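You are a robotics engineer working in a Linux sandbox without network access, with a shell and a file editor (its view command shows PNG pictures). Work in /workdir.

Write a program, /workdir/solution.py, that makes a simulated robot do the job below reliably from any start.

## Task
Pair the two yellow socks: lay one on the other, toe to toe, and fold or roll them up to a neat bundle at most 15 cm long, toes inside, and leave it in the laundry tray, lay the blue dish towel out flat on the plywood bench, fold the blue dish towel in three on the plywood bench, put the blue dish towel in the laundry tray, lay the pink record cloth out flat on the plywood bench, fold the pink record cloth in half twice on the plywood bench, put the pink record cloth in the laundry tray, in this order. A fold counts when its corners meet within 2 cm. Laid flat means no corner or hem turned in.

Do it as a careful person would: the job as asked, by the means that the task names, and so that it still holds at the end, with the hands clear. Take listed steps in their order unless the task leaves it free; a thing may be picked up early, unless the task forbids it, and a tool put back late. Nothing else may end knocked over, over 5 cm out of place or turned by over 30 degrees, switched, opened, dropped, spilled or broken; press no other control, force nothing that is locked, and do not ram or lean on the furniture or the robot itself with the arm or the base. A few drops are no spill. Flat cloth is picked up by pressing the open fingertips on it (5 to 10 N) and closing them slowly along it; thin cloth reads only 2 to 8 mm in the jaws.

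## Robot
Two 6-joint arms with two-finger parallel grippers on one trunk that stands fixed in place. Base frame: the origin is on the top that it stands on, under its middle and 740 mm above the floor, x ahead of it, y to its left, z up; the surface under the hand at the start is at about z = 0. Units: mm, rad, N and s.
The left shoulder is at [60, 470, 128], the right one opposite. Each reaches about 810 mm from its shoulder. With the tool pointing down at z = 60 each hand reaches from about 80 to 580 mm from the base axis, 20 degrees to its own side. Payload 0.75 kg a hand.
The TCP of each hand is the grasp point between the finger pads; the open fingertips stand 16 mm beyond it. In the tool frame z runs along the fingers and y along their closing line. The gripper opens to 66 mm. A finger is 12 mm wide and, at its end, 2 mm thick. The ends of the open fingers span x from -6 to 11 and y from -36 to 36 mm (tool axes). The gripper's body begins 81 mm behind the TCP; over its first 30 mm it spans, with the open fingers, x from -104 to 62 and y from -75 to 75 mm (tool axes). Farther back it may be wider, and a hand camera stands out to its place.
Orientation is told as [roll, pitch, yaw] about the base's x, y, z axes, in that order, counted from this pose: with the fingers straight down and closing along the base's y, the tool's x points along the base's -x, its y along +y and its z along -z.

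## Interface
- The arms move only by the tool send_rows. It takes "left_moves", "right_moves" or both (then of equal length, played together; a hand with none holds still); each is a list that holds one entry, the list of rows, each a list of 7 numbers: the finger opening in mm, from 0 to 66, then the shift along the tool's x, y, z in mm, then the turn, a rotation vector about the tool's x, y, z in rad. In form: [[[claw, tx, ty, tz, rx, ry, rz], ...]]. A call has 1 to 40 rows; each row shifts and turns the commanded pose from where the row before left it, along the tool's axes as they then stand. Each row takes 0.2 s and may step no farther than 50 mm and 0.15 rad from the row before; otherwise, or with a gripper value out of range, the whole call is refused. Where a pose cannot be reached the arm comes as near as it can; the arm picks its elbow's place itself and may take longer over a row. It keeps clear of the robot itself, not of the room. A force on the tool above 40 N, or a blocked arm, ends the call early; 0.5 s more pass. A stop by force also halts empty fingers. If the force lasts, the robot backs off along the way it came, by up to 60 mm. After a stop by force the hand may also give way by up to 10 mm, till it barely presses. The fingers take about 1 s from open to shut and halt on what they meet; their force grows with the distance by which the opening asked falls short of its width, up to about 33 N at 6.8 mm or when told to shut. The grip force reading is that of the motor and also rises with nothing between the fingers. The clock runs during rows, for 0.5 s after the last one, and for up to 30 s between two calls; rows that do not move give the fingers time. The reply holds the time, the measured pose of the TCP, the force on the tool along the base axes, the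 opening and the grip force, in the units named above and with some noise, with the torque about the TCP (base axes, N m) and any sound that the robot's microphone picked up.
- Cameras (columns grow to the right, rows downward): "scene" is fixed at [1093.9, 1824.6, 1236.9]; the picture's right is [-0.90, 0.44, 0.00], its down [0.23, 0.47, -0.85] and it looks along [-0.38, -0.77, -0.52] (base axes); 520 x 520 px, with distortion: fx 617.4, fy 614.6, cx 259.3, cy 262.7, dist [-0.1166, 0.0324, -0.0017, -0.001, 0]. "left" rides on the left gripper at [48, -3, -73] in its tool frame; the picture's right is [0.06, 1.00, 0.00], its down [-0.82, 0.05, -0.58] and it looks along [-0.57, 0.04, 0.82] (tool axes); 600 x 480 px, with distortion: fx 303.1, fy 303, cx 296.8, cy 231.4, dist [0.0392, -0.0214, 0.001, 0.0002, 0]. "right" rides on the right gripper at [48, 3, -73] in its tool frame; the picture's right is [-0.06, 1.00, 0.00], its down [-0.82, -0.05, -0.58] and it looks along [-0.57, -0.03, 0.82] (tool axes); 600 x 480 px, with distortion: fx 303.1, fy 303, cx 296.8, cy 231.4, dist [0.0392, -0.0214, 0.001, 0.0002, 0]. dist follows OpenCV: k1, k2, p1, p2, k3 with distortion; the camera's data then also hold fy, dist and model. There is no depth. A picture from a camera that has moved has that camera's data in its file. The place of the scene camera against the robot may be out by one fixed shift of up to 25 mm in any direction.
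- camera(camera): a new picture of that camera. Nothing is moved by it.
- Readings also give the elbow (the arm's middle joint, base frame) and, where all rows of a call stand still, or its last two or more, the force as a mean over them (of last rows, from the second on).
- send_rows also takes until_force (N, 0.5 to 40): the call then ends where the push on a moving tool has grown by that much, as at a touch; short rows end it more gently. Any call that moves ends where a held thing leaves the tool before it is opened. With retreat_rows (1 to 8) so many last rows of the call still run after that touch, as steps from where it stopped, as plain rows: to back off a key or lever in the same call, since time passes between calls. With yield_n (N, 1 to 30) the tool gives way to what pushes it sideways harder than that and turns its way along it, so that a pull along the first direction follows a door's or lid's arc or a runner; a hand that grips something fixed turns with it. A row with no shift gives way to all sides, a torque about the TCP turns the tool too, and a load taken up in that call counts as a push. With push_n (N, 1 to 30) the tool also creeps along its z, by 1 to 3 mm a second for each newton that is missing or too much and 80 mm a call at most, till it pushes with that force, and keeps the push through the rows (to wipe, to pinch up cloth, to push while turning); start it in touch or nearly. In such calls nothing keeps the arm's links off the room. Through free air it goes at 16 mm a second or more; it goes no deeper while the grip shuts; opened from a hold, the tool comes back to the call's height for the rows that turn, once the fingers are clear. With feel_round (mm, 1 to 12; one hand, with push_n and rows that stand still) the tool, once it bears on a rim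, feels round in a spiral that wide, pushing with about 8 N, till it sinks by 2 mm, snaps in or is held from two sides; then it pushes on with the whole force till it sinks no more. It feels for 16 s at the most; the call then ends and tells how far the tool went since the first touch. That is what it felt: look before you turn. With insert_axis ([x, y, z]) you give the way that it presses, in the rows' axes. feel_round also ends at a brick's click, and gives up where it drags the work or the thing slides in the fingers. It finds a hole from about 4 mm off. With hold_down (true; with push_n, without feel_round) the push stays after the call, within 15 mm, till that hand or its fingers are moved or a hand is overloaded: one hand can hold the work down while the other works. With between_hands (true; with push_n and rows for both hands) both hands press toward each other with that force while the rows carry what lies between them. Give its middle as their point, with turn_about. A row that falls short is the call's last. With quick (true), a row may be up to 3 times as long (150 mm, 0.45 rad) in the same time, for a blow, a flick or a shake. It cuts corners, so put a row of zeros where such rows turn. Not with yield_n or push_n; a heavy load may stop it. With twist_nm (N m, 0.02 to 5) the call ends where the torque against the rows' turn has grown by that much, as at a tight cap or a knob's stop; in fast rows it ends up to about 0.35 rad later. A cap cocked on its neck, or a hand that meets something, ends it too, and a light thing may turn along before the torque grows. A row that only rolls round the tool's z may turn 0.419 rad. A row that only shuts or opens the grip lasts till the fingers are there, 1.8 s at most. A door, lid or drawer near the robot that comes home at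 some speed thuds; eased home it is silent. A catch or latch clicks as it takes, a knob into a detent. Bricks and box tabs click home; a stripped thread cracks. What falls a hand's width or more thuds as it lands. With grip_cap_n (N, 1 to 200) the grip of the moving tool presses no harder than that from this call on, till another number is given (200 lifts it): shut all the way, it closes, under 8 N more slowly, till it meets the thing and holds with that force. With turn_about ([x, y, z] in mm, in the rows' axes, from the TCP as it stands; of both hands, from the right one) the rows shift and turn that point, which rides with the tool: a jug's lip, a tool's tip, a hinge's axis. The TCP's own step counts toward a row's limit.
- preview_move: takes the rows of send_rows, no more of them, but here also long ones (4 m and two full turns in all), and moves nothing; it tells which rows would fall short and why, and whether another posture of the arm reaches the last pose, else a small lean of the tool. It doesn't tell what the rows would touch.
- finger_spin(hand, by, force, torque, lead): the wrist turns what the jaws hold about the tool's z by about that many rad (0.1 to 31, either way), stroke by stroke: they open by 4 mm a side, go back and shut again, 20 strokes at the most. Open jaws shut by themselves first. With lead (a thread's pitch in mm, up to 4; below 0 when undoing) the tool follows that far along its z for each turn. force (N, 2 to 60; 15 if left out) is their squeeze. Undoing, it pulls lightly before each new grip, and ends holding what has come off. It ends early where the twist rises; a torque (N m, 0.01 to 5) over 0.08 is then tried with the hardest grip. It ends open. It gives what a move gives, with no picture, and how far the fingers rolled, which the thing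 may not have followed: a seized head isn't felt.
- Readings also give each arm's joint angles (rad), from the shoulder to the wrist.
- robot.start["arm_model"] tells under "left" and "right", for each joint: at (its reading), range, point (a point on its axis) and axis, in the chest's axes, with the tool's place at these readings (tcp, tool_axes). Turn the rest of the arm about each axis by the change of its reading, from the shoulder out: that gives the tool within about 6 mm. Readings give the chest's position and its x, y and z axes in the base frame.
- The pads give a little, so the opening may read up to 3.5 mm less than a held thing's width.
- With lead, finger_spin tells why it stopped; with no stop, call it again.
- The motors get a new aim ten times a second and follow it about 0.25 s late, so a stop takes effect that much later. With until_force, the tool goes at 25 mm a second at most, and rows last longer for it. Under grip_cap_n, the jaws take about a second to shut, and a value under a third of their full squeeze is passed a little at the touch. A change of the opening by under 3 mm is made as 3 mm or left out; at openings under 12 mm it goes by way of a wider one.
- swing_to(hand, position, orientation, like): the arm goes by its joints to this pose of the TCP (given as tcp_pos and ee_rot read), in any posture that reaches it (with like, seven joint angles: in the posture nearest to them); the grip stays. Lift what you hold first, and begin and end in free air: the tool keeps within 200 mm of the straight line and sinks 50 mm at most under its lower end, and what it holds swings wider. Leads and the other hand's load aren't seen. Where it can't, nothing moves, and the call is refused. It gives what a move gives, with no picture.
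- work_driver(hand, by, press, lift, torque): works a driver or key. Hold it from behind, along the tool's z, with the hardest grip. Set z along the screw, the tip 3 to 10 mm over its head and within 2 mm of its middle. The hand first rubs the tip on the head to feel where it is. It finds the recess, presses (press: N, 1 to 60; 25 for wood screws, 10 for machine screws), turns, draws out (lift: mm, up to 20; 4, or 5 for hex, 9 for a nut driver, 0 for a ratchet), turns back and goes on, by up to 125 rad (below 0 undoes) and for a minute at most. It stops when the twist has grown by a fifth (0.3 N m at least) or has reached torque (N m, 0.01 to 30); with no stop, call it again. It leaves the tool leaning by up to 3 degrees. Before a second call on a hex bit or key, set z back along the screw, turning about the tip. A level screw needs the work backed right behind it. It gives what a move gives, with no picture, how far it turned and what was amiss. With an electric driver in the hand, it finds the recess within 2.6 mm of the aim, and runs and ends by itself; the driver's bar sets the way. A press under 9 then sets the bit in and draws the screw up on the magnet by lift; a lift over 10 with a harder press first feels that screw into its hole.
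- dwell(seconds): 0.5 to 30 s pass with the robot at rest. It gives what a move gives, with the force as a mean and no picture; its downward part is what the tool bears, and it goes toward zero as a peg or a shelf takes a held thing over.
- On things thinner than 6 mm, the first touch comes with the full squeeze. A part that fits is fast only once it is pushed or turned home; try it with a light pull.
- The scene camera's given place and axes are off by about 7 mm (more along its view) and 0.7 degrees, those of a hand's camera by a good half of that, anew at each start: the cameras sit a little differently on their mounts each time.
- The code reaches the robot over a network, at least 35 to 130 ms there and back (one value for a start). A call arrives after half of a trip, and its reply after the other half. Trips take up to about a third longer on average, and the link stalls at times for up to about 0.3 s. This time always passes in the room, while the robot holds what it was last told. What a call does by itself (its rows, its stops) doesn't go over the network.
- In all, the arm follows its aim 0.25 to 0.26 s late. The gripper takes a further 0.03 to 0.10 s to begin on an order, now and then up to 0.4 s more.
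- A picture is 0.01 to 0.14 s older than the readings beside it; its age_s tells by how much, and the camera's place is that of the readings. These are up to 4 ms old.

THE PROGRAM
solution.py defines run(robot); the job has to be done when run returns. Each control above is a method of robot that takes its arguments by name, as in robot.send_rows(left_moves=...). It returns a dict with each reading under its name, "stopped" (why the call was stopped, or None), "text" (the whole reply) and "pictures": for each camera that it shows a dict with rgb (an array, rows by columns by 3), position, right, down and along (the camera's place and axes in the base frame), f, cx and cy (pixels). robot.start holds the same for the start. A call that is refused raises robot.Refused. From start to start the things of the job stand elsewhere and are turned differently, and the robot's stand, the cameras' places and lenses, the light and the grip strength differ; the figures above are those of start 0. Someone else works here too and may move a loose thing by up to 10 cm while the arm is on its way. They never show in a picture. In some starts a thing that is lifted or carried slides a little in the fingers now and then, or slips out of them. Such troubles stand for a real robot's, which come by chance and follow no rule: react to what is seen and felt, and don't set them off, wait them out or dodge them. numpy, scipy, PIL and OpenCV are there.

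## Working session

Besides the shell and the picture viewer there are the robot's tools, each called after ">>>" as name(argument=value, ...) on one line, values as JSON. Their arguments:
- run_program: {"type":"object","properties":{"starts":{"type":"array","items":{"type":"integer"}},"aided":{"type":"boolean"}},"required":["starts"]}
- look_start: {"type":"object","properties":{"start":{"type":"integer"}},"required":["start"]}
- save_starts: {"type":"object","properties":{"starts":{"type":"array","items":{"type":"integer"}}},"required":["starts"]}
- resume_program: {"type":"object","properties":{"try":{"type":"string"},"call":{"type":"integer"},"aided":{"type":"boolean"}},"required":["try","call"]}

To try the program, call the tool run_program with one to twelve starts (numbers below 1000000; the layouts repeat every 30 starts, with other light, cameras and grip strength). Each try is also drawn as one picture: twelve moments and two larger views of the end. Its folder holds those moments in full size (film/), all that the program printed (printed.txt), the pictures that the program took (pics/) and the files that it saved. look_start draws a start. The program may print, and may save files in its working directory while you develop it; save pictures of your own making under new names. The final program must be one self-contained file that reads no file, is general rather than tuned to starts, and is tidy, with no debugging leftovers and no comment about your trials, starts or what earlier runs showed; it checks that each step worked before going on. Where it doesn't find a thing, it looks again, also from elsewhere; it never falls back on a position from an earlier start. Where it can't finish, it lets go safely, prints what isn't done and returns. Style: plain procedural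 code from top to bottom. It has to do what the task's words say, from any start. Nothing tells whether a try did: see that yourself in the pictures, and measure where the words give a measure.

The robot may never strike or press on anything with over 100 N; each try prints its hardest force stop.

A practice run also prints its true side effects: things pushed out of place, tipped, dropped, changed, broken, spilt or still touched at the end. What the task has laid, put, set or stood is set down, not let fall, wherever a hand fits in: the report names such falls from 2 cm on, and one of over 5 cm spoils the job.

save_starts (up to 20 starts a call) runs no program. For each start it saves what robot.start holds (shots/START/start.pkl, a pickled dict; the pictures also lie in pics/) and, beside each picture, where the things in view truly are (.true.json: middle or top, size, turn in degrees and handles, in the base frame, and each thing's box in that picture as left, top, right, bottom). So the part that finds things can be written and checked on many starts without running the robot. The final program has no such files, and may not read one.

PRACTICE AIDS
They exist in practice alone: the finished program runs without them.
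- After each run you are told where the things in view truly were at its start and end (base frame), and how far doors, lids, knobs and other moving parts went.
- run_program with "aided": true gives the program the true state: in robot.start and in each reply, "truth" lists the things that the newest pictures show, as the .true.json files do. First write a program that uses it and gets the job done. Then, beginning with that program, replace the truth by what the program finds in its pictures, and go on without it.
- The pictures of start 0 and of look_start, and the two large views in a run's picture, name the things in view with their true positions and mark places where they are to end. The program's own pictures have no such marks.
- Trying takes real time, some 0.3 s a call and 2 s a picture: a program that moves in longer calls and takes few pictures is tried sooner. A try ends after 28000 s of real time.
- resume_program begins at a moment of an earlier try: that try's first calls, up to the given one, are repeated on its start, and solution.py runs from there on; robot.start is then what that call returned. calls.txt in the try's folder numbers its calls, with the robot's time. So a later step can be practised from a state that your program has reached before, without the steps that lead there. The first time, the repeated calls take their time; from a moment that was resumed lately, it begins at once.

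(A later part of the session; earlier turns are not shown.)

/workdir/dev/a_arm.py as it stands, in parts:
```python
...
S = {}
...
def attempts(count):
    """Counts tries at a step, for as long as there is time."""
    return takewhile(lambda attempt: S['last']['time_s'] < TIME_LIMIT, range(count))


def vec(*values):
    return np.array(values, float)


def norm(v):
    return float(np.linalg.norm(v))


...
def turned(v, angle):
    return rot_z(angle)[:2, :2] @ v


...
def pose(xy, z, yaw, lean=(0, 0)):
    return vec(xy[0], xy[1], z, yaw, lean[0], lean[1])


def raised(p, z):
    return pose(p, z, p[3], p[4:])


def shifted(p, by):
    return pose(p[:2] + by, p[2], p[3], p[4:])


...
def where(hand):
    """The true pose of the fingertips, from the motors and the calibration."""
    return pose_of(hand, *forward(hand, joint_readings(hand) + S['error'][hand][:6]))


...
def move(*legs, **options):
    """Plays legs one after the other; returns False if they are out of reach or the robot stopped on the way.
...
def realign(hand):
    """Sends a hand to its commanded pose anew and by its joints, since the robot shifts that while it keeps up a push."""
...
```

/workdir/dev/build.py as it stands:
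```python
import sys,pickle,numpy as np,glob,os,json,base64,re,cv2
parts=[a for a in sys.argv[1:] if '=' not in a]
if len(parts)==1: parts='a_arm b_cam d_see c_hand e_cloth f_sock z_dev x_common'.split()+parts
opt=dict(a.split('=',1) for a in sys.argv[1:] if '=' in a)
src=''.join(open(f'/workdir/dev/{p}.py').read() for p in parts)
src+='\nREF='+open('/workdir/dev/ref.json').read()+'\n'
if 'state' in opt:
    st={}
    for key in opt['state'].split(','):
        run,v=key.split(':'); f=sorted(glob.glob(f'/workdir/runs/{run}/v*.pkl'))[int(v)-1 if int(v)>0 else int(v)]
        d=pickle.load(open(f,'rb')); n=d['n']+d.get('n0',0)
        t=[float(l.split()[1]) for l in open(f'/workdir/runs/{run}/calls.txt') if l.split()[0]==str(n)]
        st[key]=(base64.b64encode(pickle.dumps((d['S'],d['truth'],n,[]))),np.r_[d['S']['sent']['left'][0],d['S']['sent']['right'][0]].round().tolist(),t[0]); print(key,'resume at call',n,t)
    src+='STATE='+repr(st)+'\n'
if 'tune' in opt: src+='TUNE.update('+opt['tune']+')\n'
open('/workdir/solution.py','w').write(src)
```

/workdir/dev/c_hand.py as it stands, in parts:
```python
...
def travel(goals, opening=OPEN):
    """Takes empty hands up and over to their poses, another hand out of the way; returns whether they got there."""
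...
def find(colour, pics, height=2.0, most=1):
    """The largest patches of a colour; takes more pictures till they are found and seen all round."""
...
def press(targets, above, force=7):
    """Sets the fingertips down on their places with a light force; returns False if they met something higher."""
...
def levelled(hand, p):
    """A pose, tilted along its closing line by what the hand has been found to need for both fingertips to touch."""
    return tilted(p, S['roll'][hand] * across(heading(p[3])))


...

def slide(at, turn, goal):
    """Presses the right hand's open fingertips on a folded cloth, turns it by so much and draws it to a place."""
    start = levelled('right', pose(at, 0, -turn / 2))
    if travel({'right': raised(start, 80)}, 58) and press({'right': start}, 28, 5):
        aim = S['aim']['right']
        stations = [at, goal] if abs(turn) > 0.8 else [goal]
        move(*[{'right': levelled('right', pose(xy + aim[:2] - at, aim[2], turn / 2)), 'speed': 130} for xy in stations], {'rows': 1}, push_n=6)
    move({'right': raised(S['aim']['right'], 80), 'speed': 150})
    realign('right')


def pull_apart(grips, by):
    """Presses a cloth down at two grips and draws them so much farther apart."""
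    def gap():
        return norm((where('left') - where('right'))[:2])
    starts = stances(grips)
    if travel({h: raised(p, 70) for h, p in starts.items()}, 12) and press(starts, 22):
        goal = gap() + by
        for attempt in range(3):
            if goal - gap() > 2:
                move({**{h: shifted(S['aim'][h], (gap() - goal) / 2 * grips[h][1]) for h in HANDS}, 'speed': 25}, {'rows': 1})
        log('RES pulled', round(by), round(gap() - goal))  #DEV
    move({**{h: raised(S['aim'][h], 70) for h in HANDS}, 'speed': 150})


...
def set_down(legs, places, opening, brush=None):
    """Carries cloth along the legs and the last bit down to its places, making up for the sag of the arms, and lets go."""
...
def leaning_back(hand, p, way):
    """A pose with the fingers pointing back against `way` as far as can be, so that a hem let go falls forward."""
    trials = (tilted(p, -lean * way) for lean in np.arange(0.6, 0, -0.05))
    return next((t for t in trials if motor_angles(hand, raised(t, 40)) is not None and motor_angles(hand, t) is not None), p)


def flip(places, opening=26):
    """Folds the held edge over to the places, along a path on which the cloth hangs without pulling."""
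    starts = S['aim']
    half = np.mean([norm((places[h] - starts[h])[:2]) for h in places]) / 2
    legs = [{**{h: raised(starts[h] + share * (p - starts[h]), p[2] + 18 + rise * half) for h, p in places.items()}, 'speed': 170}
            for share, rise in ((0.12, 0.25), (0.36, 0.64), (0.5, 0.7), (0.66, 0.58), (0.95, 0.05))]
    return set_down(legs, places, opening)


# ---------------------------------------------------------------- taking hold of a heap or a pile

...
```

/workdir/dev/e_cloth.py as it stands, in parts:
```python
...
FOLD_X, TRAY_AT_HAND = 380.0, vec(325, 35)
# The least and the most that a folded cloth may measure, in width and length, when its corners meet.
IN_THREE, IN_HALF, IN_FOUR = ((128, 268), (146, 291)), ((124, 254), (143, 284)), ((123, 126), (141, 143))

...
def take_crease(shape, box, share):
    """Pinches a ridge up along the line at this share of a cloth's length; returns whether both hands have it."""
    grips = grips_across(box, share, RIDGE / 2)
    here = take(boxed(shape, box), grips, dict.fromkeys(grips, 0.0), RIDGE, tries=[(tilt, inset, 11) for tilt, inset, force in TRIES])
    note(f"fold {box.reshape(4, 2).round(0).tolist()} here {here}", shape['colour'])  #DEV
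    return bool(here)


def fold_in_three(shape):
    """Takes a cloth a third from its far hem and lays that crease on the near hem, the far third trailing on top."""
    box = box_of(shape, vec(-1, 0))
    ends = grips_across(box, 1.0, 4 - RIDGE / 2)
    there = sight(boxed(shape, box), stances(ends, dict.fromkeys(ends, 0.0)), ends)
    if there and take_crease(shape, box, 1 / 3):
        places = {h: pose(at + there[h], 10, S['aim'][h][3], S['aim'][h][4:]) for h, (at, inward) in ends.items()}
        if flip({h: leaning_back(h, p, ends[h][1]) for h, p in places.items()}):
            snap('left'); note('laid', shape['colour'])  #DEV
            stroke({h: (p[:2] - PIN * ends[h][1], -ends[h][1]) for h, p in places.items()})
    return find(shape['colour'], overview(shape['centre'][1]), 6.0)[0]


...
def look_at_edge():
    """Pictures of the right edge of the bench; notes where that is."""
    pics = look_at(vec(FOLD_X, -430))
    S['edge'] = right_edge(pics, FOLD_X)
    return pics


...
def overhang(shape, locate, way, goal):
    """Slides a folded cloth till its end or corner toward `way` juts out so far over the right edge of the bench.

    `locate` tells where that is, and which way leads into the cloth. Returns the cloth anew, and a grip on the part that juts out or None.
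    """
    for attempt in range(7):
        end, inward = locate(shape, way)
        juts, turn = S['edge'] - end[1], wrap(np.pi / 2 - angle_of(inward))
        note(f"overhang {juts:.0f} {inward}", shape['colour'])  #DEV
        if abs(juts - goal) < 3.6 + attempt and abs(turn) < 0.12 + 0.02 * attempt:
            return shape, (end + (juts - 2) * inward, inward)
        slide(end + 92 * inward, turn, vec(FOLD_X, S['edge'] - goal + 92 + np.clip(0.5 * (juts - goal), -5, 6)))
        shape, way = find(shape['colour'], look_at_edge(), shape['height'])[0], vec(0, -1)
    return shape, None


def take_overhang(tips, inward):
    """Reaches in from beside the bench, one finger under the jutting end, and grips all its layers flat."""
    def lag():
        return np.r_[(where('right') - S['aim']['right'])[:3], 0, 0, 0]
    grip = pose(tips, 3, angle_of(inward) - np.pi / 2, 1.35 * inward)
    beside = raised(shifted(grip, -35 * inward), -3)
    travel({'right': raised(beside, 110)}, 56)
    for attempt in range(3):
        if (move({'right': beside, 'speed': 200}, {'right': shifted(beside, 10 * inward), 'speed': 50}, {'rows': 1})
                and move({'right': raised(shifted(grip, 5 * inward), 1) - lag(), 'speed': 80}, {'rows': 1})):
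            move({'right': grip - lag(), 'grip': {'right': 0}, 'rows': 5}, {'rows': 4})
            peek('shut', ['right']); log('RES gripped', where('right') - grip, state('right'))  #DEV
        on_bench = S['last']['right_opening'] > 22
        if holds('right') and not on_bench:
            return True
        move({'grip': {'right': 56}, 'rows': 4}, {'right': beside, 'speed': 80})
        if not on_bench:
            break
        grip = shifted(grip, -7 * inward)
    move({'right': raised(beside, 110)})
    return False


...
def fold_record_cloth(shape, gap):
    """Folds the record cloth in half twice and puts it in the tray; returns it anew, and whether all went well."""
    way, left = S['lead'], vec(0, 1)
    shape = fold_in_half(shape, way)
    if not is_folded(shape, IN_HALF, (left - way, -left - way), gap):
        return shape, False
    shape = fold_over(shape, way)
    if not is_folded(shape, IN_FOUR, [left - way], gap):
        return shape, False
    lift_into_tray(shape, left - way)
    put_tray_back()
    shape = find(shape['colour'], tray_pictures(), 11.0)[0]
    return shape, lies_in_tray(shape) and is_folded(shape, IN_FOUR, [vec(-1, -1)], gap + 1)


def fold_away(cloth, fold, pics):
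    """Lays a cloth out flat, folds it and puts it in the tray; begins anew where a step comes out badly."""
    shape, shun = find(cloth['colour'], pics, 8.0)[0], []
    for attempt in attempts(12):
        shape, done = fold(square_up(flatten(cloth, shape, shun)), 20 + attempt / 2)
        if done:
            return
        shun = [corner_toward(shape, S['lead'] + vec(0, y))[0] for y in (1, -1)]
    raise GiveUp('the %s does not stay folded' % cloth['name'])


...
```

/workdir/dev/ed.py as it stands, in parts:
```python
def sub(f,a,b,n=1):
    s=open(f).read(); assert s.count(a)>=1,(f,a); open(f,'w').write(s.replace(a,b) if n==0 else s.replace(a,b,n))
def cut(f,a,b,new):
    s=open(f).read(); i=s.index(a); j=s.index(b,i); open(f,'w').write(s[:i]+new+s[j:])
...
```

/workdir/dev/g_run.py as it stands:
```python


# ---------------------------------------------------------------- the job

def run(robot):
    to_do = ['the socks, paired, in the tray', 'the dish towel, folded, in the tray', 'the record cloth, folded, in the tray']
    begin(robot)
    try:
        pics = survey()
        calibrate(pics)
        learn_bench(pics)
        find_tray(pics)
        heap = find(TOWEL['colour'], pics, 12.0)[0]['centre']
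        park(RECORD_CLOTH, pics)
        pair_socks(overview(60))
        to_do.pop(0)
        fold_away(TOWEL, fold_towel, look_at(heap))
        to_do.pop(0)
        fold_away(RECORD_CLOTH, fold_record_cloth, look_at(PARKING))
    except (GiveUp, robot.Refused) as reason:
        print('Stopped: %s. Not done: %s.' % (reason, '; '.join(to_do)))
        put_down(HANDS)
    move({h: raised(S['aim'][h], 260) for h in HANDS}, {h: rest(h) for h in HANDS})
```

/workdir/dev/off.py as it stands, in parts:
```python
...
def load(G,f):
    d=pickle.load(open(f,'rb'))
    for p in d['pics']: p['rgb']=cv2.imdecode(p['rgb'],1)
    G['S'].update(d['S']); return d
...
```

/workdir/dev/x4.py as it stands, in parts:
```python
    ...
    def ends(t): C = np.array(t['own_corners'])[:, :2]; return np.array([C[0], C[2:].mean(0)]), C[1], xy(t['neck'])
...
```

```bash
cd /workdir/dev; mkdir -p old13; cp a_arm.py b_cam.py d_see.py c_hand.py e_cloth.py f_sock.py g_run.py old13/; python3 - <<'E'
from ed import *
cut(c,'def slide(at, turn, goal):','def pull_apart','''def slide(at, turn, goal):
    """Presses the right hand's open fingertips on a folded cloth, turns it and draws it to a place; returns how far it turned."""
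    start, done = levelled('right', pose(at, 2, -turn / 2)), 0.0
    if travel({'right': raised(start, 80)}, 58) and press({'right': start}, 28, 5):
        aim = S['aim']['right']
        stations = [at, goal] if abs(turn) > 0.8 else [goal]
        move(*[{'right': levelled('right', pose(xy + aim[:2] - at, aim[2], turn / 2)), 'speed': 130} for xy in stations], {'rows': 1}, push_n=6)
        done = S['aim']['right'][3] - aim[3]
    move({'right': raised(S['aim']['right'], 80), 'speed': 150})
    realign('right')
    return done


''')
sub(e,'''        slide(end + 92 * inward, turn, vec(FOLD_X, S['edge'] - goal + 92 + np.clip(0.5 * (juts - goal), -5, 6)))
        shape, way = find(shape['colour'], look_at_edge(), shape['height'])[0], vec(0, -1)
''','''        turn = slide(end + 92 * inward, turn, vec(FOLD_X, S['edge'] - goal + 92 + np.clip(0.5 * (juts - goal), -5, 6)))
        shape, way = find(shape['colour'], look_at_edge(), shape['height'])[0], turned(-inward, turn)
''')
sub(e,'''    def lag():
        return np.r_[(where('right') - S['aim']['right'])[:3], 0, 0, 0]
    grip =''','''    def reach(beyond, z):
        return {'right': raised(shifted(grip, beyond * inward), z) - np.r_[(where('right') - S['aim']['right'])[:3], 0, 0, 0]}
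    grip =''')
sub(e,'''        if (move({'right': beside, 'speed': 200}, {'right': shifted(beside, 10 * inward), 'speed': 50}, {'rows': 1})
                and move({'right': raised(shifted(grip, 5 * inward), 1) - lag(), 'speed': 80}, {'rows': 1})):
            move({'right': grip - lag(), 'grip': {'right': 0}, 'rows': 5}, {'rows': 4})
''','''        # Wide open, the lower finger gets under a drooping end, but it would also pass under the top of the bench.
        if (move({'right': beside, 'speed': 200}, {'right': shifted(beside, 10 * inward), 'speed': 50}, {'rows': 1})
                and move({**reach(-3, 1), 'speed': 80}, {'grip': {'right': 34}, 'rows': 3}, {**reach(4, 1), 'rows': 2}, {'rows': 1})):
            move({**reach(0, 3), 'grip': {'right': 0}, 'rows': 4}, {'rows': 4})
''')
cut(c,'def flip(places, opening=26):','# ---------------------------------------------------------------- taking hold','''# Paths for a fold: at each share of the way, the height as a share of the flap's length.
LOW_ARC = (0.12, 0.25), (0.36, 0.64), (0.5, 0.7), (0.66, 0.58), (0.95, 0.05)
HIGH_ARC = (0.12, 0.25), (0.36, 0.64), (0.52, 0.74), (0.7, 0.64), (0.87, 0.37), (0.97, 0.06)


def flip(places, opening, arc=LOW_ARC):
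    """Folds the held edge over to the places, along a path on which the cloth hangs without pulling."""
    starts = S['aim']
    half = np.mean([norm((places[h] - starts[h])[:2]) for h in places]) / 2
    legs = [{**{h: raised(starts[h] + share * (p - starts[h]), p[2] + 18 + rise * half) for h, p in places.items()}, 'speed': 170}
            for share, rise in arc]
    return set_down(legs, places, opening)


''')
sub(e,"take_crease(shape, box, 1 / 3)","take_crease(shape, box, 0.35)")
sub(e,"if flip({h: leaning_back(h, p, ends[h][1]) for h, p in places.items()}):","if flip({h: leaning_back(h, p, ends[h][1]) for h, p in places.items()}, 26, HIGH_ARC):")
sub(e,"((128, 268), (146, 291))","((128, 268), (153, 291))")
sub(e,"(left - way, -left - way), gap):","(left - way, -left - way), gap - 3):")
sub(e,"for attempt in attempts(12):","for attempt in attempts(20):")
E
grep -n "flip(" *_*.py | grep -v old; cat t3.py | head -30; python3 t3.py 042 | head -30
```

```text
c_hand.py:475:def flip(places, opening, arc=LOW_ARC):
e_cloth.py:229:        if flip({h: leaning_back(h, p, ends[h][1]) for h, p in places.items()}, 26, HIGH_ARC):
f_sock.py:203:            flip({toe: moved_to(toe, cuff - (PAIR_DEPTH + 40) * leg, 20, turn)}, 40)
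f_sock.py:214:            if flip({hand: moved_to(hand, goal, 28)}, 40):
"""t3.py RUN: ridge pinches of the towel"""
import re,glob,sys,numpy as np,ast
def cs(l):
    m=re.search(r'view (\d+) t (\S+) (\[\[.*?\]\]) open (\S+) top (\S+)',l); return m and np.array(ast.literal_eval(m.group(3)))
def hands(l): return {m[0]:np.array(m[1].split(),float) for m in re.findall(r'\| ([lr]) \[([^\]]*)\]',l)}
for R in sys.argv[1:]:
  for d in sorted(glob.glob('/workdir/runs/%s_start*'%R),key=lambda d:int(d.split('start')[1])):
    L=open(d+'/log.txt').read().split('\n'); flat=None; last=None; pr={}
    for i,l in enumerate(L):
        w=l.split()
        if not l.startswith('RES'): continue
        if w[1] in('skew','flatten'): flat=cs(l); np_=0
        if w[1]=='pinch' and w[2]=='44.0' and flat is not None:
            np_+=1
            if np_==1: pr=hands(L[i-2]); pin=l
        if w[1]=='fold' and flat is not None and 'here {' in l: held=cs(l); here=l.split('here')[1].split('view')[0]; bx=np.array(ast.literal_eval(l.split('fold ')[1].split(' here')[0]))
        if w[1]=='size' and flat is not None and 'off' in l:
            c0=flat; c=cs(l); flat=None
            if max(np.linalg.norm(a-b) for a in c0 for b in c0)<420 or len(pr)<2: continue
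            m=c0.mean(0); o=[]; way=np.sign(bx[2,0]-bx[0,0])
            sides=np.array(ast.literal_eval(l.split('sides ')[1].split(' off')[0]))
            for k,h in enumerate('lr'):
                a,b=[[j for j in range(4) if ((c0[j,0]-m[0])*way>0)==lead and (c0[j,1]>m[1])==(h=='l')][0] for lead in (0,1)]
                bb=bx[(bx[:,1]>m[1])==(h=='l')]
                o.append('%s from top hem %3.0f (box %+3.0f z%2d) to bottom hem %3.0f (box %+3.0f z%2d) -> w %3.0f true %3.0f dy%+3.0f'%(h,(pr[h][0]-c0[a,0])*way,(c0[a,0]-bb[0,0])*way,c0[a,2],(c0[b,0]-pr[h][0])*way,(bb[1,0]-c0[b,0])*way,c0[b,2],sides[0][1-k],abs(c[a,0]-c[b,0]),c[a,1]-c[b,1]))
            print(d[-12:].replace('_start',':'),'away  ' if way>0 else 'toward',np_,' | '.join(o))
042:241 toward 1 l from top hem 131 (box  +3 z 1) to bottom hem 287 (box  -5 z 1) -> w 135 true 137 dy-22 | r from top hem 124 (box  +5 z 1) to bottom hem 289 (box  -3 z 6) -> w 135 true 116 dy-25
042:243 toward 2 l from top hem 142 (box  -5 z 7) to bottom hem 266 (box  +3 z 9) -> w 132 true 138 dy -4 | r from top hem 126 (box  -0 z16) to bottom hem 278 (box  -0 z 6) -> w 142 true 105 dy -1
042:245 toward 1 l from top hem 129 (box  +3 z15) to bottom hem 276 (box  +2 z 1) -> w 158 true 164 dy -8 | r from top hem 133 (box  -1 z 4) to bottom hem 272 (box  -2 z 7) -> w 136 true 142 dy -7
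042:245 toward 2 l from top hem 111 (box +19 z20) to bottom hem 254 (box +14 z 1) -> w 128 true  85 dy -4 | r from top hem 128 (box  +3 z 8) to bottom hem 270 (box -14 z 1) -> w 139 true 138 dy+10
042:253 toward 1 l from top hem 127 (box  +8 z14) to bottom hem 281 (box  -7 z 1) -> w 161 true 161 dy -5 | r from top hem 131 (box  +8 z 6) to bottom hem 283 (box  -8 z 9) -> w 165 true 171 dy +0
042:257 toward 1 l from top hem 134 (box  -2 z 3) to bottom hem 279 (box  -1 z 6) -> w 135 true 137 dy-20 | r from top hem 131 (box  -1 z 6) to bottom hem 283 (box  -2 z 1) -> w 133 true 113 dy-14
042:257 toward 2 l from top hem 131 (box  +3 z17) to bottom hem 275 (box  -1 z 2) -> w 160 true 164 dy-15 | r from top hem 122 (box  +8 z 1) to bottom hem 285 (box  -7 z 1) -> w 144 true 132 dy-13
042:257 toward 1 l from top hem 134 (box  +2 z 6) to bottom hem 269 (box  -3 z 5) -> w 138 true 136 dy-11 | r from top hem 125 (box  -1 z13) to bottom hem 279 (box  -3 z 1) -> w 141 true 138 dy -4
042:265 toward 1 l from top hem 123 (box  +2 z17) to bottom hem 275 (box  +1 z 2) -> w 166 true 161 dy-15 | r from top hem 130 (box  -0 z 8) to bottom hem 273 (box  +1 z 7) -> w 164 true 167 dy-10
042:265 toward 1 l from top hem 125 (box  +5 z19) to bottom hem 281 (box  +2 z10) -> w 137 true 134 dy-21 | r from top hem 131 (box  +4 z 5) to bottom hem 277 (box  +3 z12) -> w 137 true 134 dy-12
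```

```bash
cd /workdir/dev; cat x_common.py | cut -c1-220; python3 -c "
import json; print(sorted(json.load(open('ref.json')).keys()))"; python3 build.py x7; for m in blue pink edge; do timeout 250 python3 dry.py 0 $m 2>&1 | tail -2; done; python3 build.py x16
```

```text
import traceback
TUNE = dict(back=45, tries=2, more=1)
RNG = np.random.default_rng(int(time.time() * 1000) % 100000)
def probe(tag, grips, top):
    if top or not grips or not D['truth']: return
    snap(list(grips)[0]); allc = np.array([c for n, v in D['truth'].items() if 'cloth' in n or 'towel' in n for t in v for c in t['own_corners']])
    out = []
    for h, (at, inward) in grips.items():
        d = allc[:, :2] - at; near = np.argsort(np.linalg.norm(d + 50 * inward, axis=1))[:2]
        out.append(h[0] + ' ' + ' '.join(f"({-d[k] @ inward:.0f},{d[k] @ across(inward):.0f},{allc[k, 2]:.0f})" for k in near if norm(d[k] + 50 * inward) < 70))
    log('RES probe', tag, *out)
def run(robot):
    try: main(robot)
    except Exception: log(traceback.format_exc()); log('RES crashed', traceback.format_exc().split('\n')[-2]); print('crashed, see log')
    log('RES end wall', time.strftime('%H:%M:%S'))
def setup(robot):
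    begin(robot); keep_truth(robot.start)
    pics = survey(); calibrate(pics); learn_bench(pics); keep('survey', pics); find_tray(pics)
    return int(np.argmin([norm(vec(*c) - xy(truth('laundry')['centre'])) for c in REF])), pics
def corners(name): return np.array(truth(name)['own_corners'])
def xy(t): return vec(*t[:2])
def state(h): return f"{S['last'][h+'_opening']}/{S['last'][h+'_gripper_force']}"
def note(tag, name):
    log('RES', tag, 'view', len(D['pics']), 't', S['last']['time_s'], *[f"{np.array(t['own_corners']).astype(int).tolist()} open {t['lies_open']} top {t['top_z']} size {t.get('size')}" for n, v in D['truth'].items() if n
def judge(tag, shape):
    box = box_of(shape, vec(1, 0)); c = box.reshape(4, 2)
    off = [(xy(p) - min(c, key=lambda q: norm(q - xy(p)))).round(0).astype(int).tolist() for p in corners(shape['colour'])]
    note(f"{tag} sides {np.array(sides_of(box)).round(0).tolist()} off {off}", shape['colour'])
def dump(h, p, goal, z=50):
    T = stance(h, p, bearing(h, p)); travel({h: raised(T, 110)}); sweep_up({h: T}, {h: vec(0, 0)}, 60, 40, 0, 7)
    carry({h: pose(p, 260, S['aim'][h][3]), 'speed': 400}, {h: pose(goal, 300, 0), 'speed': 400}, {h: pose(goal, z, 0), 'speed': 300}); let_go([h], 60)
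def clear_socks():
    for t in list(D['truth']['yellow sock']):
        p = (xy(t['neck']) + xy(t['own_corners'][1])) / 2 if t['lies_open'] > 0.9 else xy(t['centre']); dump('left', p, in_tray(85, 90))
def restore(robot):
    import base64
    key = min(STATE, key=lambda k: norm(STATE[k][1] - vec(*robot.start['left_tcp_pos'], *robot.start['right_tcp_pos'])) + abs(STATE[k][2] - robot.start['time_s']))
    old, D['truth'], D['n0'], pics = pickle.loads(base64.b64decode(STATE[key][0])); log('RES restored', key, 'wall', time.strftime('%H:%M:%S'))
    for p in pics: p['rgb'] = cv2.imdecode(p['rgb'], 1)
    S.clear(); S.update(old); S.update(robot=robot, last=robot.start)
    f = np.full((480, 600), 255, np.uint8)
    for o in FINGER_OUTLINES: cv2.fillPoly(f, [np.array(o)], 0)
    S['free'] = dict(left=f, right=f); return key, pics
def peek(tag, hands=HANDS):
    for h in hands:
        D['k'] = D.get('k', 0) + 1
        im = np.ascontiguousarray(snap(h)['rgb'][60:330, 130:460, ::-1])
        cv2.putText(im, f"{tag} {h[0]} {state(h)} z{where(h)[2]:.0f}", (3, 14), 0, 0.5, (0, 0, 255), 1); cv2.imwrite(f"p{D['k']:03d}.png", im)
[]
Traceback (most recent call last):
  File "<string>", line 2, in <module>
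    import json; print(sorted(json.load(open('ref.json')).keys()))
                              ^^^^^^^^^^^^^^^^^^^^^^^^^^^^^^^^
AttributeError: 'list' object has no attribute 'keys'
```

```bash
cd /workdir/dev; cat x7.py | cut -c1-200; python3 build.py x7; for m in blue pink edge; do timeout 250 python3 dry.py 0 $m 2>&1 | tail -2; grep RES /tmp/dry/log.txt | tail -4 | cut -c1-200; done; python3 build.py x16
```

```text
def main(robot):
    s, pics = setup(robot); log('RES', s)
    import sys
    if 'pink' in sys.argv:
        sh = find('pink', overview())[0]
        for w in (1, -1): fold_in_half(sh, vec(w, 0))
        is_folded(sh, ((0, 0), (500, 500)), [vec(x, y) for x in (-1, 1) for y in (1, -1)], np.inf); bend_elbow('right')
    if 'blue' in sys.argv:
        sh = find('blue', overview())[0]; sh = dict(sh); fold_in_three(sh); globals()['move_tray'] = lambda c, o: S.update(tray=dict(centre=vec(560, 10), out=vec(1, 0), side=vec(0, 1))); m = sh['mask'
    if 'edge' in sys.argv:
        sh = find('pink', look_at(vec(400, -440)))[0]; real = overhang
        def oh(shape, locate, way, goal):
            try: return real(shape, locate, way, goal)
            except GiveUp: return shape, (vec(380, -550), vec(0, 1))
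        globals()['overhang'] = oh; fold_over(sh, vec(-1, 0))
        def ft(p): pass
        globals()['find_tray'] = ft; f0 = find
        S['tray'] = dict(S['tray'], out=vec(1, 0), side=vec(0, 1))
        lift_into_tray(sh, vec(-1, 1))
[]
RES landed view 0 t 57.0 [[550, -447, 1], [510, -336, 1], [518, -180, 1], [544, -315, 45]] open 0.21 top 71.0 size None
RES landed stroked view 0 t 62.8 [[550, -447, 1], [510, -336, 1], [518, -180, 1], [544, -315, 45]] open 0.21 top 71.0 size None
RES flat? [[396.0, 396.0], [277.0, 273.0]] 9.0 []
RES end wall 00:16:22
RES gap 3 [ 1. -1.] view 0 t 74.4 [[416, -369, 1], [390, -295, 1], [405, -178, 1], [388, -298, 36]] open 0.28 top 55.0 size None
RES gapat 439.99999443639587 -65.99991607250759 -0.7071068247937636 0.7071067365793285 2.0
RES elbow right
RES end wall 00:16:26
RES overhang 40 [-0.7   0.71] view 0 t 269.3 [[416, -369, 1], [390, -295, 1], [405, -178, 1], [388, -298, 36]] open 0.28 top 55.0 size None
RES overhang 40 [-0.7   0.71] view 0 t 279.0 [[416, -369, 1], [390, -295, 1], [405, -178, 1], [388, -298, 36]] open 0.28 top 55.0 size None
RES overhang 40 [-0.7   0.71] view 0 t 288.6 [[416, -369, 1], [390, -295, 1], [405, -178, 1], [388, -298, 36]] open 0.28 top 55.0 size None
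RES end wall 00:16:35
```

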